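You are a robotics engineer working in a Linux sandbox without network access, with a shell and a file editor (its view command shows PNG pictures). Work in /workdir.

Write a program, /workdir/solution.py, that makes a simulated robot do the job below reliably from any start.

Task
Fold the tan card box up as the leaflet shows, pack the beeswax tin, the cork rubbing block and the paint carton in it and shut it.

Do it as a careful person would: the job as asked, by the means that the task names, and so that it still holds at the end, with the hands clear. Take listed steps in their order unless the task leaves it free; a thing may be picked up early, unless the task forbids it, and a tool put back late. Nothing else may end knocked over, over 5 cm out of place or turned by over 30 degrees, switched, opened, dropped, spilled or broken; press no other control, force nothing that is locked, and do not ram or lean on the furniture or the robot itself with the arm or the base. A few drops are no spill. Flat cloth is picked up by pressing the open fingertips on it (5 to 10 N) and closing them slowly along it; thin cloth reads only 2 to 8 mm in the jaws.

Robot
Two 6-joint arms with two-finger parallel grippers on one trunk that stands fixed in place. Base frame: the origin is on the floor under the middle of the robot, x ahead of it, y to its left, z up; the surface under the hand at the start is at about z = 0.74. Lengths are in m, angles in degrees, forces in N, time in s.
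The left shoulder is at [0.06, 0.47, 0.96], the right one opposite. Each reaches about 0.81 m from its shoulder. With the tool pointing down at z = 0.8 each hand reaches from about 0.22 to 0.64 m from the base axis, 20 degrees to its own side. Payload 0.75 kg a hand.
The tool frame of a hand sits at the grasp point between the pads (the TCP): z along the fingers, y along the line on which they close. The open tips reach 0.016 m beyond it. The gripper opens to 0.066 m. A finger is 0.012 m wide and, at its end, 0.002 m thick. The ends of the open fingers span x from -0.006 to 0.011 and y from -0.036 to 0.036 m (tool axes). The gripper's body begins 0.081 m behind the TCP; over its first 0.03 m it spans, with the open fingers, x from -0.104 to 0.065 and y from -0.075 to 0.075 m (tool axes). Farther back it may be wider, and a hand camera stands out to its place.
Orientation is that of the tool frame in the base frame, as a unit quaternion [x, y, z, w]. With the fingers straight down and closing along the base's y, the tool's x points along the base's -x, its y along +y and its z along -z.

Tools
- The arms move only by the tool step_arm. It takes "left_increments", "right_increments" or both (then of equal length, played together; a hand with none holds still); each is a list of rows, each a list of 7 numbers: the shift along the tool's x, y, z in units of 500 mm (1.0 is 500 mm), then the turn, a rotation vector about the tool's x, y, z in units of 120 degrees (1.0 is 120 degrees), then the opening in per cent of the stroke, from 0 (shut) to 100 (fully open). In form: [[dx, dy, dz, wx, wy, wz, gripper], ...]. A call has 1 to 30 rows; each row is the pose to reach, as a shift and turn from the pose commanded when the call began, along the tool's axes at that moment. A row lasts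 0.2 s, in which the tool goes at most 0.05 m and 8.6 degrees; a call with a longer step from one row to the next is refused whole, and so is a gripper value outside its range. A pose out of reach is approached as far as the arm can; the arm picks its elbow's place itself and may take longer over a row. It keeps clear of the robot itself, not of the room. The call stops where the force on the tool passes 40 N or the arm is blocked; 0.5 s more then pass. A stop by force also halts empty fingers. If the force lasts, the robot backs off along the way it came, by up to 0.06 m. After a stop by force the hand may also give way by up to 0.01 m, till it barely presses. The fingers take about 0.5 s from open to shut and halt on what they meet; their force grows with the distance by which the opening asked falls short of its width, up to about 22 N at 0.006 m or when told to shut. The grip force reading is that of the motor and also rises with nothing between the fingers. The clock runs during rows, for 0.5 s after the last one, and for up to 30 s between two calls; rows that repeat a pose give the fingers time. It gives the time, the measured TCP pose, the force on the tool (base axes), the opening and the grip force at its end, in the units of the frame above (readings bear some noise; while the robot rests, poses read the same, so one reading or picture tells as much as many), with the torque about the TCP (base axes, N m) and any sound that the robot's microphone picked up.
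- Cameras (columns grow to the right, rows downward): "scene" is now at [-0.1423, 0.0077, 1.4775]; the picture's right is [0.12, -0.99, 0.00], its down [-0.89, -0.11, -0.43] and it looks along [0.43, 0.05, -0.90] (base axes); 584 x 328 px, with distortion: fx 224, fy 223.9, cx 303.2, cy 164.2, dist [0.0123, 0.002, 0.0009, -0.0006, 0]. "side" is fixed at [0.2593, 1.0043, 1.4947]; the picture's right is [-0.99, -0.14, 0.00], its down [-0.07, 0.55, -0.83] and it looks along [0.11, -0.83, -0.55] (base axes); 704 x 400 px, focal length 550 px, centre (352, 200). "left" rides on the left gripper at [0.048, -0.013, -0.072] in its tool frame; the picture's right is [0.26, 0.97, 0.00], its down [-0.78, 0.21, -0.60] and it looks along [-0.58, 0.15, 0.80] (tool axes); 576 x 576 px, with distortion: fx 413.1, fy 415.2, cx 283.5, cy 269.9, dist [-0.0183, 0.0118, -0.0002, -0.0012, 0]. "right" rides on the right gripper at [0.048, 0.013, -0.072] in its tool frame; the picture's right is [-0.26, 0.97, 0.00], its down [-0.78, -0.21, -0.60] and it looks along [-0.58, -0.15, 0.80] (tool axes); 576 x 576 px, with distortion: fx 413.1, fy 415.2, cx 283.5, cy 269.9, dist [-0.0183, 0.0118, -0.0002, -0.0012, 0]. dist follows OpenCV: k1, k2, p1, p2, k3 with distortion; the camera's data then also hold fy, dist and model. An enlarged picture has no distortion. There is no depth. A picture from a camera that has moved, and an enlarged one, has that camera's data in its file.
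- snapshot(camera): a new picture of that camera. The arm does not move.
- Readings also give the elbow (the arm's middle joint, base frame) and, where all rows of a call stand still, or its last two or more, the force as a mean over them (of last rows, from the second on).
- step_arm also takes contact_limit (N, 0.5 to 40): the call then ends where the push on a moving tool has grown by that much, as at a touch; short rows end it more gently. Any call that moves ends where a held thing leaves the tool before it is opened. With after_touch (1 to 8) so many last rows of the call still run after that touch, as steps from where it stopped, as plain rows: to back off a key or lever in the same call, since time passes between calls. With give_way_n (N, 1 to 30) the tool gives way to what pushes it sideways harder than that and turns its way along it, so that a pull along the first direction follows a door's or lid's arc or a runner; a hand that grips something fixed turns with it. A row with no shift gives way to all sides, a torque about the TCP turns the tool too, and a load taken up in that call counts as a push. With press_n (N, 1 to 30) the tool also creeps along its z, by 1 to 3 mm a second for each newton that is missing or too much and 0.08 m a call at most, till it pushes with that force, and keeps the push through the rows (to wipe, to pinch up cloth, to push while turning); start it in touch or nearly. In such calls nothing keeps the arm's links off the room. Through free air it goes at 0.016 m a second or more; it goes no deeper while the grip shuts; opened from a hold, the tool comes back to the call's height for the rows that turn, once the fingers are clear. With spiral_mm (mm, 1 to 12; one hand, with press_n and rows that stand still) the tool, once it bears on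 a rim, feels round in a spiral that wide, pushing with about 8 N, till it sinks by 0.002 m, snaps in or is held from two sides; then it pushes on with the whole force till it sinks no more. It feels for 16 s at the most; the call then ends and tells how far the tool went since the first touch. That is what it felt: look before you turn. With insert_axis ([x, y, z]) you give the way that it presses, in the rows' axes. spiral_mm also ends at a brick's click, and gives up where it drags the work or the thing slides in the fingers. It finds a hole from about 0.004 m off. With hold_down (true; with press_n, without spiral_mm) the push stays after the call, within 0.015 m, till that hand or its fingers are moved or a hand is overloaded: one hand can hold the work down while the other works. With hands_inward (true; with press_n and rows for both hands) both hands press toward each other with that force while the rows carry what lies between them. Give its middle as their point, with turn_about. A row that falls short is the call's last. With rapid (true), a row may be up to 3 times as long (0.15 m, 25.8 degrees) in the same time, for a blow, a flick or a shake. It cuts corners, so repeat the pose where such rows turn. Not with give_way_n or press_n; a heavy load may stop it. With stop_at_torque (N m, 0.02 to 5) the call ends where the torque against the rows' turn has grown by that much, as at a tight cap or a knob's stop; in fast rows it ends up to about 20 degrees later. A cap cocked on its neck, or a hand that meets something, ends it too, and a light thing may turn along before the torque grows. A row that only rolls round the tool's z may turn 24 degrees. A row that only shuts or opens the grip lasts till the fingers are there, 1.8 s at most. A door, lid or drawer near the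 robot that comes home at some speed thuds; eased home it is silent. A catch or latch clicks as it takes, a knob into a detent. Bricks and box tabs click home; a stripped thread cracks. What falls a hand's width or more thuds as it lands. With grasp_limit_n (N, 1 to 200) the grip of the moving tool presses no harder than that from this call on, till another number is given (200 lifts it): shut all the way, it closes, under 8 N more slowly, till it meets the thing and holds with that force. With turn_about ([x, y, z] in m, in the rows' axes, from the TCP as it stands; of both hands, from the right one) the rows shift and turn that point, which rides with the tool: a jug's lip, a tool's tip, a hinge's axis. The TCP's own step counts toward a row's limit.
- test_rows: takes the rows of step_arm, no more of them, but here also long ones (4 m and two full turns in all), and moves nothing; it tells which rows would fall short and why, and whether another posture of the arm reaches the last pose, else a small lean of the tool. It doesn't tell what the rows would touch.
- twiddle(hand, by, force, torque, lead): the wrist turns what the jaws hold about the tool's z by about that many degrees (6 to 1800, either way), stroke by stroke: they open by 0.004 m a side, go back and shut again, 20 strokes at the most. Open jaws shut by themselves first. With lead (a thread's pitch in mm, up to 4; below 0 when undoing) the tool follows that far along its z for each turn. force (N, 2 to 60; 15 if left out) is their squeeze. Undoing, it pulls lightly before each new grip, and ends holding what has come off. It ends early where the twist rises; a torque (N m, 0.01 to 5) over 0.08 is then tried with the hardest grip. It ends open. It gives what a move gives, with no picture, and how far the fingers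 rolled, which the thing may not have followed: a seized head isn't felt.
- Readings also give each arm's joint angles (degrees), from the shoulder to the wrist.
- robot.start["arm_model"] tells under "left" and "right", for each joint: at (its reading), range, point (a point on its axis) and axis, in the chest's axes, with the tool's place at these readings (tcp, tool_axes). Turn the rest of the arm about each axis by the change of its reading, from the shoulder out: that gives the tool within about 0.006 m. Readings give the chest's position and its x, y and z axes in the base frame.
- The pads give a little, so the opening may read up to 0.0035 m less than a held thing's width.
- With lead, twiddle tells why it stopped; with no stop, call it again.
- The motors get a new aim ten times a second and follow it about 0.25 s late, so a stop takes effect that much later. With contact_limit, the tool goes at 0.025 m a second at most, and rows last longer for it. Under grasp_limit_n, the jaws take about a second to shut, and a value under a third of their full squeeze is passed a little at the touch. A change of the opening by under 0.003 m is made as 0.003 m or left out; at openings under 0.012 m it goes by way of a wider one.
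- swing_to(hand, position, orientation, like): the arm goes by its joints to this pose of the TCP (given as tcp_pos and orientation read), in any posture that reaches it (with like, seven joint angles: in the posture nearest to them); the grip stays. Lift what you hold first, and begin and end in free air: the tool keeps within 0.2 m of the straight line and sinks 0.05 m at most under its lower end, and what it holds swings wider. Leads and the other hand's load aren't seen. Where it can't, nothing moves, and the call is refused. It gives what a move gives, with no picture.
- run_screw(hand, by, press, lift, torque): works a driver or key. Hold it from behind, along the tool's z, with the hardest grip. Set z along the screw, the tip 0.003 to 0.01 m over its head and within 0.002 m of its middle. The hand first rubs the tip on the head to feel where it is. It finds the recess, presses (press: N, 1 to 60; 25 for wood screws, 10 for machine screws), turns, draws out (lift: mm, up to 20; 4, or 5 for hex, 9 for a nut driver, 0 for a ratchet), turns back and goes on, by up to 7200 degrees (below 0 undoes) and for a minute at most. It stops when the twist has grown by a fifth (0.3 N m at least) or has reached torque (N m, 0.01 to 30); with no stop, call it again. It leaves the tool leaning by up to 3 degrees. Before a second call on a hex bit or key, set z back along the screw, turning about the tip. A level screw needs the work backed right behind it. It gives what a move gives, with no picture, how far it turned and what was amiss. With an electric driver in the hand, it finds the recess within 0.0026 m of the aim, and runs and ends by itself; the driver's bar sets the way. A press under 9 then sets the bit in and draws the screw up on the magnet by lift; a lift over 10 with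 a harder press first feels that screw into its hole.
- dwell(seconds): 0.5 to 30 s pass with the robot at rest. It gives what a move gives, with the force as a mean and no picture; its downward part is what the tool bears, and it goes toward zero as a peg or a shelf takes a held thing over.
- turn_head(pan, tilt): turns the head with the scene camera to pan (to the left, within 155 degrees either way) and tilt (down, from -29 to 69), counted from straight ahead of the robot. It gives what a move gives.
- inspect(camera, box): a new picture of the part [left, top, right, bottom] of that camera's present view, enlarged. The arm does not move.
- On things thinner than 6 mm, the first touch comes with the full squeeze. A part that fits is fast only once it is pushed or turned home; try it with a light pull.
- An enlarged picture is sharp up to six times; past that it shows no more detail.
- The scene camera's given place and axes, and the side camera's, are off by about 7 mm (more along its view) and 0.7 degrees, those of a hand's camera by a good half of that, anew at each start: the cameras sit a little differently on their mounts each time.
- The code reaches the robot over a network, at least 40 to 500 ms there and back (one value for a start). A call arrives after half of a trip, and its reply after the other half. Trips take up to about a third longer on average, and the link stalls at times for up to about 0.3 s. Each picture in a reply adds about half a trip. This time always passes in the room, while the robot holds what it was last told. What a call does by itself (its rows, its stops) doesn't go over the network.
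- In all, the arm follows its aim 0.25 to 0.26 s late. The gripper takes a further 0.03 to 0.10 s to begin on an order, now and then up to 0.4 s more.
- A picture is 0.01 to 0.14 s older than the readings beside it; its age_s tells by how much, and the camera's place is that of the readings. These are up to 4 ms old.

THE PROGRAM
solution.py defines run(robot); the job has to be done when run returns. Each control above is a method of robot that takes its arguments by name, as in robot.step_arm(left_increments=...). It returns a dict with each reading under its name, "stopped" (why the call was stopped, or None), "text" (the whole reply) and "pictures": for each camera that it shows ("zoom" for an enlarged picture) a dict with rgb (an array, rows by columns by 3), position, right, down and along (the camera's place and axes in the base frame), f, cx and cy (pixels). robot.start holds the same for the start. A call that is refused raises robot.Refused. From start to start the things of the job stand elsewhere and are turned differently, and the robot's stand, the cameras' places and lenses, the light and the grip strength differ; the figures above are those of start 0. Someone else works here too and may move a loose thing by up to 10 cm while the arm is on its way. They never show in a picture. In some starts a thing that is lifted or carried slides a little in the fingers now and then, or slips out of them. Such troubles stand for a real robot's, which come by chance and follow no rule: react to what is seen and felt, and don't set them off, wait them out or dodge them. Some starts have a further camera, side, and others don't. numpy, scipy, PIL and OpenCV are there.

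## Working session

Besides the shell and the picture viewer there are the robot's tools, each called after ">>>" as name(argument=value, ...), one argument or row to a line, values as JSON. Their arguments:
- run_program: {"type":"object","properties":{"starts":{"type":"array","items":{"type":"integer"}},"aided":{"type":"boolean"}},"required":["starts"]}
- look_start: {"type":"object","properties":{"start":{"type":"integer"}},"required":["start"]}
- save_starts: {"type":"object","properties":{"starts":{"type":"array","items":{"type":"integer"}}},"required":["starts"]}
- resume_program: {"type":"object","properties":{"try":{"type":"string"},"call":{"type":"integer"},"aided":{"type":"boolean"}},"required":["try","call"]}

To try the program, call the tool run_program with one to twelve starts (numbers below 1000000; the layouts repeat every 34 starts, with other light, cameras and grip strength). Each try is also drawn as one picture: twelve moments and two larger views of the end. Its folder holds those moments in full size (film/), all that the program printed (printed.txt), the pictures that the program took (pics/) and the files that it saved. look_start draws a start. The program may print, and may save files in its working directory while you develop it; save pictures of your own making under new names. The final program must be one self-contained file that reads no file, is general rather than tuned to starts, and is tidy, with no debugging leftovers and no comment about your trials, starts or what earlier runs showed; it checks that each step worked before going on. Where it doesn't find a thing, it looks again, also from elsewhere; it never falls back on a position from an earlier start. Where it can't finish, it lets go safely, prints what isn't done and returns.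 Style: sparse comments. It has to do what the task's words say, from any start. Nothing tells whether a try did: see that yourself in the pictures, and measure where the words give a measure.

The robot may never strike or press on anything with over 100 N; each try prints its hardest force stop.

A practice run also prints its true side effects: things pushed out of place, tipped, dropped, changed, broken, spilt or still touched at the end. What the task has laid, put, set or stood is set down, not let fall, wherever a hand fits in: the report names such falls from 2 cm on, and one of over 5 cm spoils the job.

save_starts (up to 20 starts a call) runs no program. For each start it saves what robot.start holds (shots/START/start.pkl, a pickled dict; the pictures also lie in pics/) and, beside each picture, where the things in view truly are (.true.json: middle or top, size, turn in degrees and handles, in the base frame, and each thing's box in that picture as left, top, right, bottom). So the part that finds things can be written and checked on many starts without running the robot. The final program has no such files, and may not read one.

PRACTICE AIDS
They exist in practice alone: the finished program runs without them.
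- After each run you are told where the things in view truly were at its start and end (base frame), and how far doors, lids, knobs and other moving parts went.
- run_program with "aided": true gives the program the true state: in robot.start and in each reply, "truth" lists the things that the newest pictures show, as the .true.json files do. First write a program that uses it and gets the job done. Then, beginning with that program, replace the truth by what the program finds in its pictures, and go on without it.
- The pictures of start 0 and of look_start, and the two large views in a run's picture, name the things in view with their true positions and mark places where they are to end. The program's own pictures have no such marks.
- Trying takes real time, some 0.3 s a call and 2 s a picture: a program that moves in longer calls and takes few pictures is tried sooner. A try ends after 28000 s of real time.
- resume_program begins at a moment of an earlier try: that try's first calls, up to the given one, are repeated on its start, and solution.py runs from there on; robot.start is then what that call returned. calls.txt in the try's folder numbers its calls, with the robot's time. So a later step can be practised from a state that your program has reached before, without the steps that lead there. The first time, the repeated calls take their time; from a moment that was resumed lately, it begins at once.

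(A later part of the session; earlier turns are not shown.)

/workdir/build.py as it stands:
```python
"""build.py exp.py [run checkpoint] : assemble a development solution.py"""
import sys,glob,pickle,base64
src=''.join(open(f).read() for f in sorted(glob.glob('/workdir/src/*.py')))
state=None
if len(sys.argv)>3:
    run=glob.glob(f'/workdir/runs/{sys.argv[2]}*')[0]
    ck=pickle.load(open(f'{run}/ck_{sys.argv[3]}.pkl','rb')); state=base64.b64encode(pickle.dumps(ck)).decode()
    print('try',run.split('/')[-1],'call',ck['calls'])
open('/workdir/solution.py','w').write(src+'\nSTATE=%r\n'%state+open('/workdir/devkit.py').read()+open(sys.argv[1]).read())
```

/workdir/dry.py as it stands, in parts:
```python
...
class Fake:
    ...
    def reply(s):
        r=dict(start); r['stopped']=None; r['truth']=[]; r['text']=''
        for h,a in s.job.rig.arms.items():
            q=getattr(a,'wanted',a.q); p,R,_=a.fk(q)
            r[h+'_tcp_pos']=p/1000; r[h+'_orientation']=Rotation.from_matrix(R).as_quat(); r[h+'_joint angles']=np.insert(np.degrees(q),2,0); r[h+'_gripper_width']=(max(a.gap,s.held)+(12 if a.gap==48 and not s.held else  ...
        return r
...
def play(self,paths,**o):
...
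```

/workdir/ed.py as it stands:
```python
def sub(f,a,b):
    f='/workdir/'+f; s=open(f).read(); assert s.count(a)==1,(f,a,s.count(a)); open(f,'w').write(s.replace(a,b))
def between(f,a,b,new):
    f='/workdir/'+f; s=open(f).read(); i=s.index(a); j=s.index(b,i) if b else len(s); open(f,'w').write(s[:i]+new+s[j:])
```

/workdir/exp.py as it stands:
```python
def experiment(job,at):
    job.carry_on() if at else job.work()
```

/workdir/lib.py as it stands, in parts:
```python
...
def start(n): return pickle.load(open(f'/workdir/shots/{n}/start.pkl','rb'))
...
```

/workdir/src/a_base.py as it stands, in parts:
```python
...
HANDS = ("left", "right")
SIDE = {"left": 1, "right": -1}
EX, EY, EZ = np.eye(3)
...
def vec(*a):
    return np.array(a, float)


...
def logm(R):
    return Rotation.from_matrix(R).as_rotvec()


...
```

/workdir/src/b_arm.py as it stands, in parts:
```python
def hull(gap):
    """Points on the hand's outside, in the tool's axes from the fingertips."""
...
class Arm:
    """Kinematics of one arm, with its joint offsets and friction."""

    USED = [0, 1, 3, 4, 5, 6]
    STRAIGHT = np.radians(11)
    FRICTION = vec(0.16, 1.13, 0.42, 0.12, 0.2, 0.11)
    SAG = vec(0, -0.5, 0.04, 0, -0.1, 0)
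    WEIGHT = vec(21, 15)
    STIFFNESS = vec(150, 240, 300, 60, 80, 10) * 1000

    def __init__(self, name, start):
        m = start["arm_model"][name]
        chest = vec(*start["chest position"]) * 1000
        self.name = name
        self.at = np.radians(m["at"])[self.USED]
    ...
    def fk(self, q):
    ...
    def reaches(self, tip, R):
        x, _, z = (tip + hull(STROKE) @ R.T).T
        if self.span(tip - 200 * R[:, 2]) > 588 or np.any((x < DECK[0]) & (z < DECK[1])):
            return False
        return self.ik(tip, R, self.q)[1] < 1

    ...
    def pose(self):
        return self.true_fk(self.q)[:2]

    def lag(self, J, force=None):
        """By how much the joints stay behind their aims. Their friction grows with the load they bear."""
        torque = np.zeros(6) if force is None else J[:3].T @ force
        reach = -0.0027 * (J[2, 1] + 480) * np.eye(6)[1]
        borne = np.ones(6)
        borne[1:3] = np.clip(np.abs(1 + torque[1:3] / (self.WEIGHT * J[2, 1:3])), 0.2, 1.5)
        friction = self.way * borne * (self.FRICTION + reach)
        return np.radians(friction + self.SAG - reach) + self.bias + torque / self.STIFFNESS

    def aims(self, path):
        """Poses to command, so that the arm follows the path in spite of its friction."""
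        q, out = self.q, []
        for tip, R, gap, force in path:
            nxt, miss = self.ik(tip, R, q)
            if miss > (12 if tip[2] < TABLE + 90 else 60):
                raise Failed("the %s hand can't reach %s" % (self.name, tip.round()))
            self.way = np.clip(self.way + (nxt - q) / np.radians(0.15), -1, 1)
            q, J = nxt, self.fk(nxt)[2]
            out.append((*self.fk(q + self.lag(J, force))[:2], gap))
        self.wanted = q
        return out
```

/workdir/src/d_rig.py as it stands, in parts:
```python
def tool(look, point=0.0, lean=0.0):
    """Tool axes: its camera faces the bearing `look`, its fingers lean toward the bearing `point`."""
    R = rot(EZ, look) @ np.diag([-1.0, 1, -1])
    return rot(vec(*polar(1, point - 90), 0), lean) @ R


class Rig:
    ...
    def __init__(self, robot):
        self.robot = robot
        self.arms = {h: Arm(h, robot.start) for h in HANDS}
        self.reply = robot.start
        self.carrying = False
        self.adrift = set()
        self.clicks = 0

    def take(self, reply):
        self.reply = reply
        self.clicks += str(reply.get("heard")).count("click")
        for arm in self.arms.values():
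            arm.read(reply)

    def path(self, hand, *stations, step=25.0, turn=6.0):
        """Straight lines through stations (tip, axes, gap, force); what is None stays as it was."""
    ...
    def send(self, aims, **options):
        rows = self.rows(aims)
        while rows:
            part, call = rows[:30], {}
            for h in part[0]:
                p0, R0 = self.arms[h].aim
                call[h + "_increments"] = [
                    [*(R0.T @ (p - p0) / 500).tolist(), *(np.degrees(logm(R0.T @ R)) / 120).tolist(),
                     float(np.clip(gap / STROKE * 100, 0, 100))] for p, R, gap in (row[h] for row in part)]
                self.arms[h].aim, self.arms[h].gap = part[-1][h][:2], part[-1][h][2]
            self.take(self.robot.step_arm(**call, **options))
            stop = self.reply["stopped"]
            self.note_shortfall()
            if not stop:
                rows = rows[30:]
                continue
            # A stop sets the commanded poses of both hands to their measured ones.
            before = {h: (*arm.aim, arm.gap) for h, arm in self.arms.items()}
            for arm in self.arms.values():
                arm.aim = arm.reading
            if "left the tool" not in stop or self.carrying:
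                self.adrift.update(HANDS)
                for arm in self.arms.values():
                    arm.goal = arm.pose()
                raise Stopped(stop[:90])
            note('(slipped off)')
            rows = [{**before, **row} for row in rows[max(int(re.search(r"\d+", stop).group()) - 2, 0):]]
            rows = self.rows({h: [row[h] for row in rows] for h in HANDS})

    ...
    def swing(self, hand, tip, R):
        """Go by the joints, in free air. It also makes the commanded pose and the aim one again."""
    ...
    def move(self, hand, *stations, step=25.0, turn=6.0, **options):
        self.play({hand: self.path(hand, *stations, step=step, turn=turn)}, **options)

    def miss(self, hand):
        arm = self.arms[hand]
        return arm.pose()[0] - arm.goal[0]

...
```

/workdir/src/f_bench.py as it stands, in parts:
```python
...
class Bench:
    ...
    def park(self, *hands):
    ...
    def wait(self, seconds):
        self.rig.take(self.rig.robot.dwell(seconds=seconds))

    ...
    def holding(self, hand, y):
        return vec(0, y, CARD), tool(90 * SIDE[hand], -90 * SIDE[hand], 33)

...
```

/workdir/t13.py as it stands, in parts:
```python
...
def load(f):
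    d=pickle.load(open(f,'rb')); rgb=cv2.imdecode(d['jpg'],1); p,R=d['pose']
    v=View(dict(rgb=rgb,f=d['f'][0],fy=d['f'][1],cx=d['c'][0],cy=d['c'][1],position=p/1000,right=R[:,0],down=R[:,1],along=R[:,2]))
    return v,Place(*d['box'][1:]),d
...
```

>>> resume_program(
  try="076_start28",
  call=325,
  aided=true,
)

```text
start 28: the program ran to its end; ended at 642 s after 18 calls; force stops 11, the hardest at 42 N; side effects: none; picture: runs/077_start28/film.png
truly, at the start (base frame, m): tan card box middle [0.288, -0.052, 0.741], turned 168.0 degrees; beeswax tin middle [0.502, -0.18, 0.75], turned -162.0 degrees; tan card box inside top [0.288, -0.054, 0.743], turned 168.0 degrees; cork rubbing block middle [0.513, -0.014, 0.75], turned -173.0 degrees; paint carton middle [0.565, 0.083, 0.75], turned -75.0 degrees; tan card box back wall middle [0.265, -0.161, 0.741], turned to -0.0 degrees (shut 90.0, open 0.0); tan card box left back ear middle [0.378, -0.185, 0.741], turned to 0.0 degrees (shut 90.0, open 0.0); tan card box inner wall middle [0.323, 0.11, 0.741], turned to -0.0 degrees (shut 90.0, open 0.0); tan card box wall top middle [0.318, 0.084, 0.741], turned to -0.0 degrees (shut 90.0, open 0.0); tan card box front wall middle [0.312, 0.056, 0.741], turned to -0.0 degrees (shut 90.0, open 0.0); tan card box left side middle [0.402, -0.077, 0.741], turned to 0.0 degrees (shut 90.0, open 0.0); tan card box lid middle [0.242, -0.265, 0.741], turned to 0.0 degrees (shut 90.0, open 0.0); tan card box left lid wing middle [0.345, -0.29, 0.741], turned to 0.0 degrees (shut 90.0, open 0.0); tan card box left front ear middle [0.425, 0.033, 0.741], turned to -0.0 degrees (shut 90.0, open 0.0); tan card box right front ear middle [0.199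, 0.082, 0.741], turned to -0.0 degrees (shut 90.0, open 0.0); tan card box right side middle [0.175, -0.028, 0.741], turned to 0.0 degrees (shut 90.0, open 0.0)
truly, at the end (base frame, m): tan card box middle [0.372, 0.023, 0.742], turned 170.0 degrees; beeswax tin middle [0.548, -0.128, 0.75], turned -162.0 degrees; tan card box inside top [0.371, 0.021, 0.743], turned 170.0 degrees; cork rubbing block middle [0.539, 0.223, 0.75], turned -173.0 degrees; paint carton middle [0.605, 0.087, 0.75], turned -73.0 degrees; tan card box lid flap middle [0.315, -0.291, 0.742], turned to 0.2 degrees (shut 90.0, open 0.0); tapered walnut key middle [0.532, 0.395, 0.757], turned -90.0 degrees; tapered walnut key middle [0.532, 0.353, 0.757], turned -90.0 degrees; brass pivot pin middle [0.529, 0.479, 0.756], turned -90.0 degrees; walnut treadle bar middle [0.532, 0.437, 0.756], turned -90.0 degrees; pin rest middle [0.532, 0.395, 0.747], turned -90.0 degrees; tapered walnut key middle [0.532, 0.311, 0.757], turned -90.0 degrees; tan card box lid middle [0.333, -0.191, 0.741], turned to 0.0 degrees (shut 90.0, open 0.0); tan card box left lid wing middle [0.437, -0.213, 0.742], turned to 0.2 degrees (shut 90.0, open 0.0); tan card box inner wall middle [0.401, 0.187, 0.742], turned to -0.0 degrees (shut 90.0, open 0.0); tan card box right lid wing middle [0.228, -0.175, 0.742], turned to 0.3 degrees (shut 90.0, open 0.0)
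truly, parts that move: tan card box back wall turns from 90 (shut) to 0 (open) degrees: -0 at the start, -0.4 to 0.1 on the way, 0 at the end; tan card box left back ear turns from 90 (shut) to 0 (open) degrees: 0 at the start, 0 to 0.3 on the way, 0.2 at the end; tan card box inner wall turns from 90 (shut) to 0 (open) degrees: -0 at the start, -0 to -0 on the way, -0 at the end; tan card box wall top turns from 90 (shut) to 0 (open) degrees: -0 at the start, -0 to 1.1 on the way, 0.1 at the end; tan card box front wall turns from 90 (shut) to 0 (open) degrees: -0 at the start, -0.2 to 0.3 on the way, -0.1 at the end; tan card box left side turns from 90 (shut) to 0 (open) degrees: 0 at the start, 0 to 0.3 on the way, 0.2 at the end; tan card box lid turns from 90 (shut) to 0 (open) degrees: 0 at the start, -0.2 to 0.3 on the way, 0 at the end; tan card box left lid wing turns from 90 (shut) to 0 (open) degrees: 0 at the start, 0 to 0.2 on the way, 0.2 at the end

  left holds {'y': 110, 'force': 14} at [  1.2 105.7  11.2] m -2,-1,3 w45 F -6,2,2 box=372,23,-10 
  right holds {'y': -250, 'force': 14} at [  -0.3 -256.     6. ] m -1,-4,0 w45 F 4,4,-3  
  dragged left [  3.7 111.4   5.3] m 2,7,-5 w45 F 7,-5,-7  
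  dragged right [   3.6 -260.4   11.2] m 4,-4,6 w45 F -9,-3,3  
  = (371,27,-9.9)  
DONE
clock 641 real 45 cpu 2
```

```bash
cd /workdir && cat > x1.py <<'E'
def experiment(job,at):
    rig=job.rig
    def probe(tag):
        out={}
        rig.play({h:rig.path(h,(vec(360,SIDE[h]*150,900),tool(90*SIDE[h],-90*SIDE[h],33)),(vec(360,SIDE[h]*150,800),),step=40,turn=8) for h in HANDS})
        for h in HANDS: a=rig.arms[h]; print(tag,h,'miss',rig.miss(h),'read-aim',a.reading[0]-a.aim[0],np.degrees(logm(a.reading[1]@a.aim[1].T)))
        job.park(*HANDS)
    def sw(tag):
        for h in HANDS:
            a=rig.arms[h]; rig.swing(h,vec(320, SIDE[h] * 400, 970), tool(-SIDE[h] * 40))
            print(tag,h,'read-aim',a.reading[0]-a.aim[0],np.degrees(logm(a.reading[1]@a.aim[1].T)), rig.reply['text'][:100].replace('\n','|'))
            r=a.reading
            rig.take(rig.robot.step_arm(**{h+'_increments':[[0,0,0,0,0,0,100.]]*3})); print('   still',a.reading[0]-r[0])
    probe('clean'); probe('clean')
    sw('swing'); probe('swung'); 
    sw('swing'); probe('swung')
    rig.play({h:rig.path(h,(vec(360,SIDE[h]*300,900),)) for h in HANDS})
    sw('swing far'); probe('swung')
E
python3 build.py x1.py 076_start28 76
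```

```text
try 076_start28 call 76
```

>>> resume_program(
  try="076_start28",
  call=76,
)

```text
start 28: the program ran to its end; ended at 217 s after 23 calls; force stops 0; side effects: none; picture: runs/078_start28/film.png
truly, at the start (base frame, m): tan card box middle [0.288, -0.052, 0.741], turned 168.0 degrees; beeswax tin middle [0.502, -0.18, 0.75], turned -162.0 degrees; tan card box inside top [0.288, -0.054, 0.743], turned 168.0 degrees; cork rubbing block middle [0.513, -0.014, 0.75], turned -173.0 degrees; paint carton middle [0.565, 0.083, 0.75], turned -75.0 degrees; tan card box back wall middle [0.265, -0.161, 0.741], turned to -0.0 degrees (shut 90.0, open 0.0); tan card box left back ear middle [0.378, -0.185, 0.741], turned to 0.0 degrees (shut 90.0, open 0.0); tan card box inner wall middle [0.323, 0.11, 0.741], turned to -0.0 degrees (shut 90.0, open 0.0); tan card box wall top middle [0.318, 0.084, 0.741], turned to -0.0 degrees (shut 90.0, open 0.0); tan card box front wall middle [0.312, 0.056, 0.741], turned to -0.0 degrees (shut 90.0, open 0.0); tan card box left side middle [0.402, -0.077, 0.741], turned to 0.0 degrees (shut 90.0, open 0.0); tan card box lid middle [0.242, -0.265, 0.741], turned to 0.0 degrees (shut 90.0, open 0.0); tan card box left lid wing middle [0.345, -0.29, 0.741], turned to 0.0 degrees (shut 90.0, open 0.0); tan card box left front ear middle [0.425, 0.033, 0.741], turned to -0.0 degrees (shut 90.0, open 0.0); tan card box right front ear middle [0.199, 0.082, 0.741], turned to -0.0 degrees (shut 90.0, open 0.0); tan card box right side middle [0.175, -0.028, 0.741], turned to 0.0 degrees (shut 90.0, open 0.0)
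truly, at the end (base frame, m): tan card box middle [0.288, -0.052, 0.741], turned 168.0 degrees; beeswax tin middle [0.548, -0.128, 0.75], turned -162.0 degrees; tan card box inside top [0.288, -0.054, 0.743], turned 168.0 degrees; cork rubbing block middle [0.539, 0.223, 0.75], turned -173.0 degrees; paint carton middle [0.605, 0.087, 0.75], turned -73.0 degrees; tan card box lid flap middle [0.221, -0.364, 0.741], turned to 0.0 degrees (shut 90.0, open 0.0); tan card box left lid wing middle [0.345, -0.29, 0.741], turned to 0.0 degrees (shut 90.0, open 0.0); tan card box lid middle [0.242, -0.265, 0.741], turned to 0.0 degrees (shut 90.0, open 0.0); tapered walnut key middle [0.532, 0.395, 0.757], turned -90.0 degrees; tapered walnut key middle [0.532, 0.353, 0.757], turned -90.0 degrees; brass pivot pin middle [0.529, 0.479, 0.756], turned -90.0 degrees; walnut treadle bar middle [0.532, 0.437, 0.756], turned -90.0 degrees; pin rest middle [0.532, 0.395, 0.747], turned -90.0 degrees; tapered walnut key middle [0.532, 0.311, 0.757], turned -90.0 degrees; tan card box left back ear middle [0.378, -0.185, 0.741], turned to 0.0 degrees (shut 90.0, open 0.0); tan card box back wall middle [0.265, -0.161, 0.741], turned to -0.0 degrees (shut 90.0, open 0.0)
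truly, parts that move: tan card box back wall turns from 90 (shut) to 0 (open) degrees: -0 at the start, -0 to -0 on the way, -0 at the end; tan card box left back ear turns from 90 (shut) to 0 (open) degrees: 0 at the start, 0 to 0 on the way, 0 at the end; tan card box inner wall turns from 90 (shut) to 0 (open) degrees: -0 at the start, -0 to -0 on the way, -0 at the end; tan card box wall top turns from 90 (shut) to 0 (open) degrees: -0 at the start, -0 to -0 on the way, -0 at the end; tan card box front wall turns from 90 (shut) to 0 (open) degrees: -0 at the start, -0 to -0 on the way, -0 at the end; tan card box left side turns from 90 (shut) to 0 (open) degrees: 0 at the start, 0 to 0 on the way, 0 at the end; tan card box lid turns from 90 (shut) to 0 (open) degrees: 0 at the start, 0 to 0 on the way, 0 at the end; tan card box left lid wing turns from 90 (shut) to 0 (open) degrees: 0 at the start, 0 to 0 on the way, 0 at the end
clean left miss [-1.3  0.9 -0.9] read-aim [ 2.8 -3.   7.5] [-0.8 -0.7 -0.2]
clean right miss [-3.2 -3.3 -6.8] read-aim [ 0.8 -0.1  1.1] [-0.3 -0.   0.3]
clean left miss [-0.9  0.5  1.7] read-aim [ 3.3 -3.4 10.1] [-0.9 -0.5 -0.2]
clean right miss [-3.4 -3.3 -6.5] read-aim [ 0.6 -0.1  1.3] [-0.1 -0.   0.3]
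swing left read-aim [ 0.7  0.4 -3. ] [-0.1  0.7  0.1] clock: 170.6|left_tcp_pos: [0.3197, 0.3968, 0.9831]|left_orientation: [0.311, 0.95, -0.019, 0.01]|le
   still [-0.2  0.1 -0.2]
swing right read-aim [ 0.9  0.9 -5.8] [-0.2  1.4 -0.3] clock: 173.1|left_tcp_pos: [0.3194, 0.3969, 0.9829]|left_orientation: [0.311, 0.95, -0.019, 0.01]|le
   still [-0.5 -0.1 -0.4]
swung left miss [-4.5  4.9 -8.9] read-aim [-0.1  0.8 -0.5] [ 0.1  0.3 -0.1]
swung right miss [-3.  -3.9 -6.4] read-aim [ 1.  -0.7  1.4] [-0.  -0.   0.1]
swing left read-aim [-0.5 -1.2 -6.6] [0.4 1.6 0. ] clock: 185.2|left_tcp_pos: [0.3185, 0.3952, 0.9795]|left_orientation: [0.312, 0.95, -0.017, 0.001]|l
   still [0.4 0.6 0.2]
swing right read-aim [ 0.1  0.6 -5.5] [-0.2  1.3 -0. ] clock: 188.0|left_tcp_pos: [0.3188, 0.3959, 0.9796]|left_orientation: [0.312, 0.95, -0.017, 0.002]|l
   still [-0.1 -0.1 -0.2]
swung left miss [ -3.6   5.3 -10. ] read-aim [ 0.7  1.2 -1.6] [0.1 0.1 0.1]
swung right miss [-3.1 -4.4 -7.6] read-aim [ 1.  -1.2  0.2] [-0.2  0.1  0.3]
swing far left read-aim [ 1.6 -2.1 -6.9] [0.5 1.  0.1] clock: 202.6|left_tcp_pos: [0.3244, 0.3909, 0.9782]|left_orientation: [0.312, 0.95, -0.017, 0.003]|l
   still [-1.1  1.2  0.1]
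swing far right read-aim [ 2.5  1.1 -6.9] [-0.6  1.   0.2] clock: 205.3|left_tcp_pos: [0.3231, 0.3922, 0.9783]|left_orientation: [0.314, 0.949, -0.02, 0.001]|l
   still [-1.2 -0.4  0.3]
swung left miss [-4.   4.8 -8.7] read-aim [ 0.3  0.6 -0.2] [0.1 0.2 0.1]
swung right miss [-4.8 -4.8 -6.8] read-aim [-0.8 -1.6  1.1] [-0.3 -0.2  0.3]

DONE
clock 216 real 70 cpu 1
```

```bash
cd /workdir && cat sysid4.py | head -70; python3 - <<'E'
import pickle,glob,numpy as np
from scipy.spatial.transform import Rotation as Ro
np.set_printoptions(precision=2,suppress=True)
for f in sorted(glob.glob('shots/*/start.pkl'))[:12]:
    s=pickle.load(open(f,'rb')); print(f.split('/')[1],end=' ')
    for h in('left','right'):
        R=Ro.from_quat(s[h+'_orientation'])*Ro.from_quat([0,1,0,0]).inv()
        print(np.array(s[h+'_tcp_pos']),np.degrees(R.as_rotvec()),end=' | ')
    print()
E
```

```text
import pickle,numpy as np
np.set_printoptions(precision=3,suppress=True,linewidth=220)
rows=[]
for run in('013_start4','013_start1'):
  rec=pickle.load(open(f'runs/{run}/rec.pkl','rb'))
  for h in('left','right'):
    for k in range(1,len(rec)):
        r=rec[k][h]; rows.append((np.degrees(r['q']-rec[k-1][h]['q']),np.degrees(r['aim']-r['q']),r['J'][2],k%11,run,h))
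for j in (0,1,2,3,4,5):
  for s in(1,-1):
    m=[r for r in rows if s*r[0][j]>0.3 and r[3]]
    e=np.array([r[1][j] for r in m]); L=np.array([r[2] for r in m])
    A=np.c_[np.ones(len(e)),(L[:,1]-L[:,4]+480)/100,(L[:,2]-L[:,4]+290)/100,L[:,4]/100] if j in(1,2) else np.ones((len(e),1))
    x=np.linalg.lstsq(A,e,rcond=None)[0]
    print(j,s,len(e),x,np.std(e).round(2),np.std(A@x-e).round(2),[np.mean([v for v,r in zip(e-A@x,m) if r[4:]==(a,b)]).round(2) for a in('013_start4','013_start1') for b in('left','right')])
print(np.array([r[2] for r in rows[::11][:6]]))
0 [0.37 0.26 1.06] [0.34 0.34 0.  ] | [ 0.33 -0.12  0.98] [-0.57  0.34  0.11] | 
1 [0.37 0.2  1.01] [0.46 0.46 0.  ] | [ 0.28 -0.05  1.05] [-0.57  0.34  0.11] | 
10 [0.36 0.21 1.04] [0.46 0.46 0.  ] | [ 0.34 -0.1   1.02] [-0.46  0.23  0.11] | 
11 [0.38 0.18 1.01] [0.46 0.57 0.  ] | [ 0.37 -0.2   1.  ] [-0.34  0.46  0.  ] | 
12 [0.33 0.14 1.02] [0.46 0.46 0.  ] | [ 0.32 -0.14  1.05] [-0.46  0.46  0.11] | 
13 [0.47 0.34 0.98] [0.23 0.69 0.  ] | [ 0.35 -0.02  0.98] [-0.69  0.34  0.11] | 
14 [0.37 0.2  0.98] [0.46 0.46 0.  ] | [ 0.33 -0.12  1.05] [-0.69  0.46  0.11] | 
15 [0.37 0.2  1.03] [ 0.46  0.46 -0.11] | [ 0.35 -0.08  0.97] [-0.57  0.34  0.11] | 
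16 [0.35 0.07 0.97] [0.69 0.46 0.  ] | [ 0.38 -0.27  1.03] [-0.34  0.46  0.  ] | 
17 [0.39 0.31 1.  ] [ 0.23  0.46 -0.11] | [ 0.35 -0.06  1.02] [-0.69  0.46  0.  ] | 
18 [0.33 0.14 1.02] [0.57 0.34 0.  ] | [ 0.32 -0.15  1.03] [-0.46  0.34  0.11] | 
19 [0.34 0.1  1.01] [0.57 0.46 0.  ] | [ 0.3  -0.18  1.07] [-0.46  0.23  0.  ] | 
```

```bash
cd /workdir && cat > x1.py <<'E'
def experiment(job,at):
    rig=job.rig; rng=np.random.default_rng(int(rig.arms['left'].tcp[0]*10)); rec=[]
    job.park(*HANDS)
    for h in HANDS: rig.swing(h,vec(320, SIDE[h] * 400, 970), tool(-SIDE[h] * 40))
    for h in HANDS:
        a=rig.arms[h]; s=SIDE[h]; a.bias[:]=0
        k=0
        while k<28:
            tip=vec(rng.uniform(270,520),s*rng.uniform(-40,280),rng.uniform(810,870))
            R=tool(s*rng.uniform(-110,100),rng.uniform(-180,180) if rng.random()<.5 else -90*s,rng.uniform(0,38))
            pts=[tip,tip+rng.normal(size=3)*(12,12,8)]
            if not all(a.reaches(p,R) for p in pts) or (tip+hull(66)@R.T)[:,2].min()<800: continue
            q0=a.q.copy(); way0=a.way.copy()
            try: rig.move(h,(tip+50*EZ,R),step=40,turn=8)
            except Failed as e: print(e); a.goal=a.pose(); continue
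            for p in pts:
                q0=a.q.copy(); rig.move(h,(p,R),step=12)
                J=a.fk(a.wanted)[2]
                rec.append(dict(h=h,q0=q0,q=a.q.copy(),cmd=a.wanted+a.lag(J),way=a.way.copy(),J=J,miss=rig.miss(h),adrift=set(rig.adrift)))
            k+=1
            rig.move(h,(a.goal[0]+50*EZ,),step=40)
        job.park(h)
    pickle.dump(rec,open('rec.pkl','wb'))
E
python3 build.py x1.py
```

```text
(no output)
```

>>> run_program(
  starts=[28,13],
)

```text
start 28: the program ran to its end; ended at 395 s after 229 calls; force stops 0; side effects: none; picture: runs/079_start28/film.png
truly, at the start (base frame, m): tan card box middle [0.288, -0.052, 0.741], turned 168.0 degrees; beeswax tin middle [0.502, -0.18, 0.75], turned -162.0 degrees; tan card box inside top [0.288, -0.054, 0.743], turned 168.0 degrees; cork rubbing block middle [0.513, -0.014, 0.75], turned -173.0 degrees; paint carton middle [0.565, 0.083, 0.75], turned -75.0 degrees; tan card box back wall middle [0.265, -0.161, 0.741], turned to -0.0 degrees (shut 90.0, open 0.0); tan card box left back ear middle [0.378, -0.185, 0.741], turned to 0.0 degrees (shut 90.0, open 0.0); tan card box inner wall middle [0.323, 0.11, 0.741], turned to -0.0 degrees (shut 90.0, open 0.0); tan card box wall top middle [0.318, 0.084, 0.741], turned to -0.0 degrees (shut 90.0, open 0.0); tan card box front wall middle [0.312, 0.056, 0.741], turned to -0.0 degrees (shut 90.0, open 0.0); tan card box left side middle [0.402, -0.077, 0.741], turned to 0.0 degrees (shut 90.0, open 0.0); tan card box lid middle [0.242, -0.265, 0.741], turned to 0.0 degrees (shut 90.0, open 0.0); tan card box left lid wing middle [0.345, -0.29, 0.741], turned to 0.0 degrees (shut 90.0, open 0.0); tan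 card box left front ear middle [0.425, 0.033, 0.741], turned to -0.0 degrees (shut 90.0, open 0.0); tan card box right front ear middle [0.199, 0.082, 0.741], turned to -0.0 degrees (shut 90.0, open 0.0); tan card box right side middle [0.175, -0.028, 0.741], turned to 0.0 degrees (shut 90.0, open 0.0)
truly, at the end (base frame, m): tan card box middle [0.288, -0.052, 0.741], turned 168.0 degrees; beeswax tin middle [0.502, -0.18, 0.75], turned -162.0 degrees; tan card box inside top [0.288, -0.054, 0.743], turned 168.0 degrees; cork rubbing block middle [0.513, -0.014, 0.75], turned -173.0 degrees; paint carton middle [0.565, 0.083, 0.75], turned -75.0 degrees; tan card box lid flap middle [0.221, -0.364, 0.741], turned to 0.0 degrees (shut 90.0, open 0.0); tan card box left lid wing middle [0.345, -0.29, 0.741], turned to 0.0 degrees (shut 90.0, open 0.0); tan card box lid middle [0.242, -0.265, 0.741], turned to 0.0 degrees (shut 90.0, open 0.0); tapered walnut key middle [0.532, 0.395, 0.757], turned -90.0 degrees; brass pivot pin middle [0.529, 0.479, 0.756], turned -90.0 degrees; tapered walnut key middle [0.532, 0.353, 0.757], turned -90.0 degrees; walnut treadle bar middle [0.532, 0.437, 0.756], turned -90.0 degrees; pin rest middle [0.532, 0.395, 0.747], turned -90.0 degrees; tapered walnut key middle [0.532, 0.311, 0.757], turned -90.0 degrees; tan card box left back ear middle [0.378, -0.185, 0.741], turned to 0.0 degrees (shut 90.0, open 0.0); tan card box back wall middle [0.265, -0.161, 0.741], turned to -0.0 degrees (shut 90.0, open 0.0)
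truly, parts that move: tan card box back wall turns from 90 (shut) to 0 (open) degrees: -0 at the start, -0 to -0 on the way, -0 at the end; tan card box left back ear turns from 90 (shut) to 0 (open) degrees: 0 at the start, 0 to 0 on the way, 0 at the end; tan card box inner wall turns from 90 (shut) to 0 (open) degrees: -0 at the start, -0 to -0 on the way, -0 at the end; tan card box wall top turns from 90 (shut) to 0 (open) degrees: -0 at the start, -0 to -0 on the way, -0 at the end; tan card box front wall turns from 90 (shut) to 0 (open) degrees: -0 at the start, -0 to -0 on the way, -0 at the end; tan card box left side turns from 90 (shut) to 0 (open) degrees: 0 at the start, 0 to 0 on the way, 0 at the end; tan card box lid turns from 90 (shut) to 0 (open) degrees: 0 at the start, 0 to 0 on the way, 0 at the end; tan card box left lid wing turns from 90 (shut) to 0 (open) degrees: 0 at the start, 0 to 0 on the way, 0 at the end

DONE
clock 395 real 473 cpu 3

start 13: the program ran to its end; ended at 391 s after 229 calls; force stops 0; side effects: none; picture: runs/079_start13/film.png
truly, at the start (base frame, m): tan card box middle [0.312, 0.097, 0.741], turned -172.0 degrees; beeswax tin middle [0.608, 0.234, 0.75], turned 35.0 degrees; tan card box inside top [0.312, 0.095, 0.743], turned -172.0 degrees; cork rubbing block middle [0.536, 0.008, 0.75], turned -74.0 degrees; paint carton middle [0.453, 0.323, 0.75], turned -46.0 degrees; tan card box back wall middle [0.327, -0.013, 0.741], turned to -0.0 degrees (shut 90.0, open 0.0); tan card box left back ear middle [0.442, 0.003, 0.741], turned to 0.0 degrees (shut 90.0, open 0.0); tapered walnut key middle [0.532, 0.461, 0.757], turned -90.0 degrees; tan card box lid middle [0.341, -0.118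, 0.741], turned to 0.0 degrees (shut 90.0, open 0.0); tan card box left lid wing middle [0.447, -0.107, 0.741], turned to 0.0 degrees (shut 90.0, open 0.0); tan card box left front ear middle [0.411, 0.224, 0.741], turned to -0.0 degrees (shut 90.0, open 0.0); tan card box right back ear middle [0.212, -0.029, 0.741], turned to 0.0 degrees (shut 90.0, open 0.0); tapered walnut key middle [0.532, 0.503, 0.757], turned -90.0 degrees; tan card box left side middle [0.427, 0.113, 0.741], turned to 0.0 degrees (shut 90.0, open 0.0); tan card box right lid wing middle [0.237, -0.136, 0.741], turned to 0.0 degrees (shut 90.0, open 0.0); tan card box right side middle [0.197, 0.081, 0.741], turned to 0.0 degrees (shut 90.0, open 0.0)
truly, at the end (base frame, m): tan card box middle [0.312, 0.097, 0.741], turned -172.0 degrees; beeswax tin middle [0.608, 0.234, 0.75], turned 35.0 degrees; tan card box inside top [0.312, 0.095, 0.743], turned -172.0 degrees; cork rubbing block middle [0.536, 0.008, 0.75], turned -74.0 degrees; paint carton middle [0.453, 0.323, 0.75], turned -46.0 degrees; tan card box inner wall middle [0.289, 0.262, 0.741], turned to -0.0 degrees (shut 90.0, open 0.0); tan card box wall top middle [0.293, 0.235, 0.741], turned to -0.0 degrees (shut 90.0, open 0.0); tan card box lid flap middle [0.355, -0.219, 0.741], turned to 0.0 degrees (shut 90.0, open 0.0); tan card box front wall middle [0.296, 0.207, 0.741], turned to -0.0 degrees (shut 90.0, open 0.0); tan card box left front ear middle [0.411, 0.224, 0.741], turned to -0.0 degrees (shut 90.0, open 0.0); tapered walnut key middle [0.532, 0.461, 0.757], turned -90.0 degrees; tapered walnut key middle [0.532, 0.503, 0.757], turned -90.0 degrees; tapered walnut key middle [0.532, 0.545, 0.757], turned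 -90.0 degrees; tan card box right front ear middle [0.181, 0.193, 0.741], turned to -0.0 degrees (shut 90.0, open 0.0); pin rest middle [0.532, 0.545, 0.747], turned -90.0 degrees; tan card box right lid wing middle [0.237, -0.136, 0.741], turned to 0.0 degrees (shut 90.0, open 0.0)
truly, parts that move: tan card box back wall turns from 90 (shut) to 0 (open) degrees: -0 at the start, -0 to -0 on the way, -0 at the end; tan card box left back ear turns from 90 (shut) to 0 (open) degrees: 0 at the start, 0 to 0 on the way, 0 at the end; tan card box lid turns from 90 (shut) to 0 (open) degrees: 0 at the start, 0 to 0 on the way, 0 at the end; tan card box left lid wing turns from 90 (shut) to 0 (open) degrees: 0 at the start, 0 to 0 on the way, 0 at the end; tan card box left front ear turns from 90 (shut) to 0 (open) degrees: -0 at the start, -0 to -0 on the way, -0 at the end; tan card box right back ear turns from 90 (shut) to 0 (open) degrees: 0 at the start, 0 to 0 on the way, 0 at the end; tan card box left side turns from 90 (shut) to 0 (open) degrees: 0 at the start, 0 to 0 on the way, 0 at the end; tan card box right lid wing turns from 90 (shut) to 0 (open) degrees: 0 at the start, 0 to 0 on the way, 0 at the end

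DONE
clock 391 real 468 cpu 3
```

```bash
cd /workdir && cat > sysid5.py <<'E'
import pickle,numpy as np,glob
np.set_printoptions(precision=3,suppress=True,linewidth=220)
rows=[]
for f in sorted(glob.glob('runs/079*/rec.pkl')):
    for r in pickle.load(open(f,'rb')): r['run']=f; rows.append(r)
print(len(rows),np.mean([r['miss'] for r in rows],0))
for j in range(6):
  for s in(1,-1):
    m=[r for r in rows if s*np.degrees(r['q'][j]-r['q0'][j])>0.4 and s*r['way'][j]>0.99]
    e=np.degrees([r['cmd'][j]-r['q'][j] for r in m]); L=np.array([r['J'][2] for r in m])
    A=np.c_[np.ones(len(e)),(L[:,1]+480)/100,(L[:,2]+290)/100,L[:,4]/100] if j in(1,2,4) else np.c_[np.ones(len(e)),L[:,3]/100] if j==3 else np.ones((len(e),1))
    x=np.linalg.lstsq(A,e,rcond=None)[0]
    print(j,s,len(e),x,'sd',np.std(e).round(2),np.std(A@x-e).round(2),[np.mean([v for v,r in zip(e-A@x,m) if (r['run'],r['h'])==(a,b)]).round(2).item() for a in sorted({r['run'] for r in rows}) for b in('left','right')])
print(np.mean([r['J'][2] for r in rows],0),np.std([r['J'][2] for r in rows],0))
E
python3 sysid5.py
```

```text
224 [-2.68   0.021 -8.92 ]
0 1 43 [0.185] sd 0.09 0.09 [-0.02, -0.02, 0.05, -0.04]
0 -1 40 [-0.195] sd 0.1 0.1 [0.03, -0.06, -0.05, 0.07]
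1 1 147 [-0.189  0.176 -0.142 -0.089] sd 0.19 0.16 [0.02, -0.0, -0.09, 0.06]
1 -1 47 [-2.548  0.664 -0.525 -0.034] sd 0.32 0.15 [0.03, -0.12, 0.11, -0.01]
2 1 169 [ 0.104 -0.029  0.184 -0.021] sd 0.23 0.23 [-0.05, 0.05, -0.01, -0.0]
2 -1 49 [-0.845  0.018  0.144 -0.047] sd 0.32 0.32 [-0.03, 0.16, -0.09, -0.03]
3 1 86 [0.202 0.155] sd 0.19 0.18 [0.02, 0.12, -0.09, -0.05]
3 -1 36 [-0.145  0.125] sd 0.18 0.17 [-0.01, 0.01, -0.05, 0.04]
4 1 49 [ 0.207 -0.025  0.042  0.109] sd 0.27 0.27 [0.08, 0.05, -0.02, -0.1]
4 -1 158 [-0.251  0.    -0.003  0.032] sd 0.22 0.22 [0.03, -0.09, 0.01, 0.06]
5 1 66 [0.183] sd 0.21 0.21 [-0.02, -0.01, 0.02, 0.01]
5 -1 108 [-0.196] sd 0.23 0.23 [0.02, -0.12, 0.0, 0.1]
[   0.    -472.407 -275.801   24.891   -3.172   -0.003] [ 0.    69.661 41.173 34.867 36.951  0.021]
```

```bash
cd /workdir && cat ed.py; python3 - <<'E'
from ed import *
sub('src/b_arm.py','''    FRICTION = vec(0.16, 1.13, 0.42, 0.12, 0.2, 0.11)
    SAG = vec(0, -0.5, 0.04, 0, -0.1, 0)''','''    FRICTION = vec(0.19, 1.18, 0.47, 0.17, 0.22, 0.17)
    SAG = vec(0, -1.37, -0.37, 0.05, -0.02, 0)''')
between('src/b_arm.py','        reach = -0.0027','    def aims','''        weight, borne = np.ones((2, 6))
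        weight[1] = 0.36 + J[2, 1:3] @ (-0.0026, 0.0021)
        borne[1:3] = np.clip(np.abs(1 + torque[1:3] / (self.WEIGHT * J[2, 1:3])), 0.2, 1.5)
        return np.radians(weight * (self.way * borne * self.FRICTION + self.SAG)) + self.bias + torque / self.STIFFNESS

''')
sub('src/d_rig.py','self.adrift = set()','self.adrift = set(HANDS)')
sub('src/d_rig.py','''            if "left the tool" not in stop or self.carrying:
                self.adrift.update(HANDS)
''','''            self.adrift.update(HANDS)
            if "left the tool" not in stop or self.carrying:
''')
E
grep -n "def lag" -A10 src/b_arm.py
cat > x1.py <<'E'
def experiment(job,at):
    rig=job.rig
    for a in rig.arms.values(): a.bias[:]=0
    rig.adrift=set(HANDS); job.park(*HANDS)
    h='right'; a=rig.arms[h]; p,R=job.holding(h,-200)
    def probe(tag):
        job.move(h,(p+90*EZ,R,45),step=40,turn=8); job.move(h,(p+15*EZ,),step=15); print(tag,'probe miss',rig.miss(h))
    probe('first')
    for f,lat in((14,0),(22,0),(30,0),(36,0),(42,0),(25,20),(25,40),(32,30)):
        try:
            job.move(h,(p-EZ,None,None,-f*EZ),step=3); job.move(h,(None,None,None,-f*EZ))
            if lat: job.move(h,(p-EZ+lat*EY,None,None,-f*EZ),step=10)
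            print(f,lat,'F',rig.reply[h+'_contact_force'],'read-aim',a.reading[0]-a.aim[0],end=' ')
            job.wait(1); job.move(h,(None,None,None,-f*EZ)); print(a.reading[0]-a.aim[0],end=' ')
        except Failed as e: print(e,rig.reply['text'][-400:])
        probe('')
        if rig.adrift or np.linalg.norm(rig.miss(h))>5: rig.adrift={h}; job.park(h); probe('swung')
E
python3 build.py x1.py 076_start28 76
```

```text
def sub(f,a,b):
    f='/workdir/'+f; s=open(f).read(); assert s.count(a)==1,(f,a,s.count(a)); open(f,'w').write(s.replace(a,b))
def between(f,a,b,new):
    f='/workdir/'+f; s=open(f).read(); i=s.index(a); j=s.index(b,i) if b else len(s); open(f,'w').write(s[:i]+new+s[j:])
103:    def lag(self, J, force=None):
104-        """By how much the joints stay behind their aims. Their friction grows with the load they bear."""
105-        torque = np.zeros(6) if force is None else J[:3].T @ force
106-        weight, borne = np.ones((2, 6))
107-        weight[1] = 0.36 + J[2, 1:3] @ (-0.0026, 0.0021)
108-        borne[1:3] = np.clip(np.abs(1 + torque[1:3] / (self.WEIGHT * J[2, 1:3])), 0.2, 1.5)
109-        return np.radians(weight * (self.way * borne * self.FRICTION + self.SAG)) + self.bias + torque / self.STIFFNESS
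110-
111-    def aims(self, path):
112-        """Poses to command, so that the arm follows the path in spite of its friction."""
113-        q, out = self.q, []
try 076_start28 call 76
```

>>> resume_program(
  try="076_start28",
  call=76,
)

```text
start 28: the program ran to its end; ended at 158 s after 4 calls; force stops 0; side effects: none; picture: runs/080_start28/film.png
truly, at the start (base frame, m): tan card box middle [0.288, -0.052, 0.741], turned 168.0 degrees; beeswax tin middle [0.502, -0.18, 0.75], turned -162.0 degrees; tan card box inside top [0.288, -0.054, 0.743], turned 168.0 degrees; cork rubbing block middle [0.513, -0.014, 0.75], turned -173.0 degrees; paint carton middle [0.565, 0.083, 0.75], turned -75.0 degrees; tan card box back wall middle [0.265, -0.161, 0.741], turned to -0.0 degrees (shut 90.0, open 0.0); tan card box left back ear middle [0.378, -0.185, 0.741], turned to 0.0 degrees (shut 90.0, open 0.0); tan card box inner wall middle [0.323, 0.11, 0.741], turned to -0.0 degrees (shut 90.0, open 0.0); tan card box wall top middle [0.318, 0.084, 0.741], turned to -0.0 degrees (shut 90.0, open 0.0); tan card box front wall middle [0.312, 0.056, 0.741], turned to -0.0 degrees (shut 90.0, open 0.0); tan card box left side middle [0.402, -0.077, 0.741], turned to 0.0 degrees (shut 90.0, open 0.0); tan card box lid middle [0.242, -0.265, 0.741], turned to 0.0 degrees (shut 90.0, open 0.0); tan card box left lid wing middle [0.345, -0.29, 0.741], turned to 0.0 degrees (shut 90.0, open 0.0); tan card box left front ear middle [0.425, 0.033, 0.741], turned to -0.0 degrees (shut 90.0, open 0.0); tan card box right front ear middle [0.199, 0.082, 0.741], turned to -0.0 degrees (shut 90.0, open 0.0); tan card box right side middle [0.175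, -0.028, 0.741], turned to 0.0 degrees (shut 90.0, open 0.0)
truly, at the end (base frame, m): tan card box middle [0.288, -0.052, 0.741], turned 168.0 degrees; beeswax tin middle [0.548, -0.128, 0.75], turned -162.0 degrees; tan card box inside top [0.288, -0.054, 0.743], turned 168.0 degrees; cork rubbing block middle [0.539, 0.223, 0.75], turned -173.0 degrees; paint carton middle [0.605, 0.087, 0.75], turned -73.0 degrees; tan card box lid middle [0.242, -0.265, 0.741], turned to 0.0 degrees (shut 90.0, open 0.0); tan card box back wall middle [0.265, -0.161, 0.741], turned to -0.0 degrees (shut 90.0, open 0.0); tan card box left lid wing middle [0.345, -0.29, 0.741], turned to 0.0 degrees (shut 90.0, open 0.0); tan card box right lid wing middle [0.138, -0.246, 0.741], turned to 0.0 degrees (shut 90.0, open 0.0); tan card box lid flap middle [0.221, -0.364, 0.741], turned to 0.0 degrees (shut 90.0, open 0.0); tan card box left back ear middle [0.378, -0.185, 0.741], turned to 0.0 degrees (shut 90.0, open 0.0); tan card box right back ear middle [0.151, -0.136, 0.741], turned to 0.0 degrees (shut 90.0, open 0.0); tan card box left side middle [0.402, -0.077, 0.741], turned to 0.0 degrees (shut 90.0, open 0.0); tapered walnut key middle [0.532, 0.395, 0.757], turned -90.0 degrees; tapered walnut key middle [0.532, 0.353, 0.757], turned -90.0 degrees; brass pivot pin middle [0.529, 0.479, 0.756], turned -90.0 degrees
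truly, parts that move: tan card box back wall turns from 90 (shut) to 0 (open) degrees: -0 at the start, -0 to -0 on the way, -0 at the end; tan card box left back ear turns from 90 (shut) to 0 (open) degrees: 0 at the start, 0 to 0 on the way, 0 at the end; tan card box inner wall turns from 90 (shut) to 0 (open) degrees: -0 at the start, -0 to -0 on the way, -0 at the end; tan card box wall top turns from 90 (shut) to 0 (open) degrees: -0 at the start, -0 to -0 on the way, -0 at the end; tan card box front wall turns from 90 (shut) to 0 (open) degrees: -0 at the start, -0 to -0 on the way, -0 at the end; tan card box left side turns from 90 (shut) to 0 (open) degrees: 0 at the start, 0 to 0 on the way, 0 at the end; tan card box lid turns from 90 (shut) to 0 (open) degrees: 0 at the start, 0 to 0 on the way, 0 at the end; tan card box left lid wing turns from 90 (shut) to 0 (open) degrees: 0 at the start, 0 to 0 on the way, 0 at the end
{right hand out of reach, approached as far as the arm can: row 5 (row 5: the arm would meet the robot's body; short by 0.013 m and 1.0 degrees)} (short 0.013) 
FAILED the right hand fell short of its aim ['experiment:1762', 'probe:1761', 'move:875'] 
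clock 158 real 6 cpu 0
```

```bash
cd /workdir && sed -i 's/p,R=job.holding(h,-200)/p,R=job.holding(h,-60); p=p+70*EX/' x1.py && python3 build.py x1.py 076_start28 76
```

```text
try 076_start28 call 76
```

>>> resume_program(
  try="076_start28",
  call=76,
)

```text
start 28: the program ran to its end; ended at 260 s after 57 calls; force stops 3, the hardest at 43 N; side effects: none; picture: runs/081_start28/film.png
truly, at the start (base frame, m): tan card box middle [0.288, -0.052, 0.741], turned 168.0 degrees; beeswax tin middle [0.502, -0.18, 0.75], turned -162.0 degrees; tan card box inside top [0.288, -0.054, 0.743], turned 168.0 degrees; cork rubbing block middle [0.513, -0.014, 0.75], turned -173.0 degrees; paint carton middle [0.565, 0.083, 0.75], turned -75.0 degrees; tan card box back wall middle [0.265, -0.161, 0.741], turned to -0.0 degrees (shut 90.0, open 0.0); tan card box left back ear middle [0.378, -0.185, 0.741], turned to 0.0 degrees (shut 90.0, open 0.0); tan card box inner wall middle [0.323, 0.11, 0.741], turned to -0.0 degrees (shut 90.0, open 0.0); tan card box wall top middle [0.318, 0.084, 0.741], turned to -0.0 degrees (shut 90.0, open 0.0); tan card box front wall middle [0.312, 0.056, 0.741], turned to -0.0 degrees (shut 90.0, open 0.0); tan card box left side middle [0.402, -0.077, 0.741], turned to 0.0 degrees (shut 90.0, open 0.0); tan card box lid middle [0.242, -0.265, 0.741], turned to 0.0 degrees (shut 90.0, open 0.0); tan card box left lid wing middle [0.345, -0.29, 0.741], turned to 0.0 degrees (shut 90.0, open 0.0); tan card box left front ear middle [0.425, 0.033, 0.741], turned to -0.0 degrees (shut 90.0, open 0.0); tan card box right front ear middle [0.199, 0.082, 0.741], turned to -0.0 degrees (shut 90.0, open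 0.0); tan card box right side middle [0.175, -0.028, 0.741], turned to 0.0 degrees (shut 90.0, open 0.0)
truly, at the end (base frame, m): tan card box middle [0.318, 0.016, 0.742], turned 166.0 degrees; beeswax tin middle [0.548, -0.128, 0.75], turned -162.0 degrees; tan card box inside top [0.318, 0.014, 0.743], turned 166.0 degrees; cork rubbing block middle [0.539, 0.223, 0.75], turned -173.0 degrees; paint carton middle [0.605, 0.087, 0.75], turned -73.0 degrees; tan card box left back ear middle [0.403, -0.121, 0.742], turned to 1.0 degrees (shut 90.0, open 0.0); tan card box back wall middle [0.29, -0.092, 0.742], turned to -0.1 degrees (shut 90.0, open 0.0); tan card box left lid wing middle [0.366, -0.224, 0.742], turned to 0.1 degrees (shut 90.0, open 0.0); tan card box lid middle [0.264, -0.195, 0.741], turned to 0.1 degrees (shut 90.0, open 0.0); tan card box left side middle [0.431, -0.013, 0.742], turned to 0.3 degrees (shut 90.0, open 0.0); tan card box lid flap middle [0.239, -0.293, 0.742], turned to 0.0 degrees (shut 90.0, open 0.0); tan card box right side middle [0.206, 0.044, 0.742], turned to 0.3 degrees (shut 90.0, open 0.0); tan card box front wall middle [0.346, 0.123, 0.741], turned to 0.0 degrees (shut 90.0, open 0.0); tan card box left front ear middle [0.459, 0.096, 0.742], turned to 0.0 degrees (shut 90.0, open 0.0); tan card box wall top middle [0.353, 0.15, 0.741], turned to 0.0 degrees (shut 90.0, open 0.0); tan card box right front ear middle [0.234, 0.153, 0.742], turned to 0.2 degrees (shut 90.0, open 0.0)
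truly, parts that move: tan card box back wall turns from 90 (shut) to 0 (open) degrees: -0 at the start, -0.2 to 0.4 on the way, -0.1 at the end; tan card box left back ear turns from 90 (shut) to 0 (open) degrees: 0 at the start, 0 to 1 on the way, 1 at the end; tan card box inner wall turns from 90 (shut) to 0 (open) degrees: -0 at the start, -0 to -0 on the way, 0 at the end; tan card box wall top turns from 90 (shut) to 0 (open) degrees: -0 at the start, -0 to -0 on the way, 0 at the end; tan card box front wall turns from 90 (shut) to 0 (open) degrees: -0 at the start, -0 to 0.5 on the way, 0 at the end; tan card box left side turns from 90 (shut) to 0 (open) degrees: 0 at the start, 0 to 0.3 on the way, 0.3 at the end; tan card box lid turns from 90 (shut) to 0 (open) degrees: 0 at the start, -0.5 to 0.3 on the way, 0.1 at the end; tan card box left lid wing turns from 90 (shut) to 0 (open) degrees: 0 at the start, 0 to 0.1 on the way, 0.1 at the end
first probe miss [-0.4  0.3  0.4]
14 0 F [-9.6, -11.4, 21.2] read-aim [1.1 1.4 7.6] [1.6 1.6 7.5]  probe miss [-0.3  0.  -0.1]
22 0 F [-6.3, -8.4, 26.0] read-aim [ 3.4  4.  13.9] [ 3.   4.5 13.9]  probe miss [-0.6 -1.  -0.2]
30 0 F [-9.1, -9.5, 32.5] read-aim [ 6.2  9.6 22.6] [ 7.2  9.1 22.5]  probe miss [0.2 1.8 1.3]
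stopped in row 7 (right hand): the force on the tool passed its limit at 40 N (the reading right joints allow a turn about the tool's z of: [110.0, -240.0]
chest position: [0.0, -0.0001, 0.9601]
chest axes: [[1.0, 0.0, 0.0001], [0.0, 1.0, 0.0], [-0.0001, 0.0, 1.0]]
head pan, tilt: [0.0, 52.1]
stops so far: 1, the hardest at 40 N
stopped in row 7 (right hand): the force on the tool passed its limit at 40 N (the readings are from after the stop); the commanded pose is now the measured one
 probe miss [3.7 0.9 7.7]
swung probe miss [-1.2 -0.4 -0.5]
stopped in row 6 (right hand): the force on the tool passed its limit at 43 N (the reading right joints allow a turn about the tool's z of: [110.0, -240.0]
chest position: [0.0, -0.0001, 0.9601]
chest axes: [[1.0, 0.0, 0.0001], [0.0, 1.0, 0.0], [-0.0001, 0.0, 1.0]]
head pan, tilt: [0.0, 52.1]
stops so far: 2, the hardest at 43 N
stopped in row 6 (right hand): the force on the tool passed its limit at 43 N (the readings are from after the stop); the commanded pose is now the measured one
 probe miss [3.4 1.7 7.5]
swung probe miss [-2.3 -0.4  0.6]
25 20 F [-10.5, -17.5, 30.1] read-aim [ 7.3  2.1 17.9] [ 8.8  2.5 17.8]  probe miss [-0.   0.7  0.9]
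25 40 F [-7.9, -18.2, 29.1] read-aim [ 8.8  0.8 19.1] [10.9  2.1 19.5]  probe miss [ 0.7 -1.3  2.1]
stopped in row 6 (right hand): the force on the tool passed its limit at 40 N (the reading oints allow a turn about the tool's z of: [110.0, -230.0]
chest position: [0.0001, -0.0, 0.9601]
chest axes: [[1.0, 0.0001, 0.0], [-0.0001, 1.0, -0.0001], [0.0, 0.0001, 1.0]]
head pan, tilt: [0.0, 52.1]
stops so far: 3, the hardest at 43 N
stopped in row 6 (right hand): the force on the tool passed its limit at 40 N (the readings are from after the stop); the commanded pose is now the measured one
 probe miss [1.2 1.1 7.8]
swung probe miss [-0.6  1.6  0.3]

DONE
clock 260 real 138 cpu 1
```

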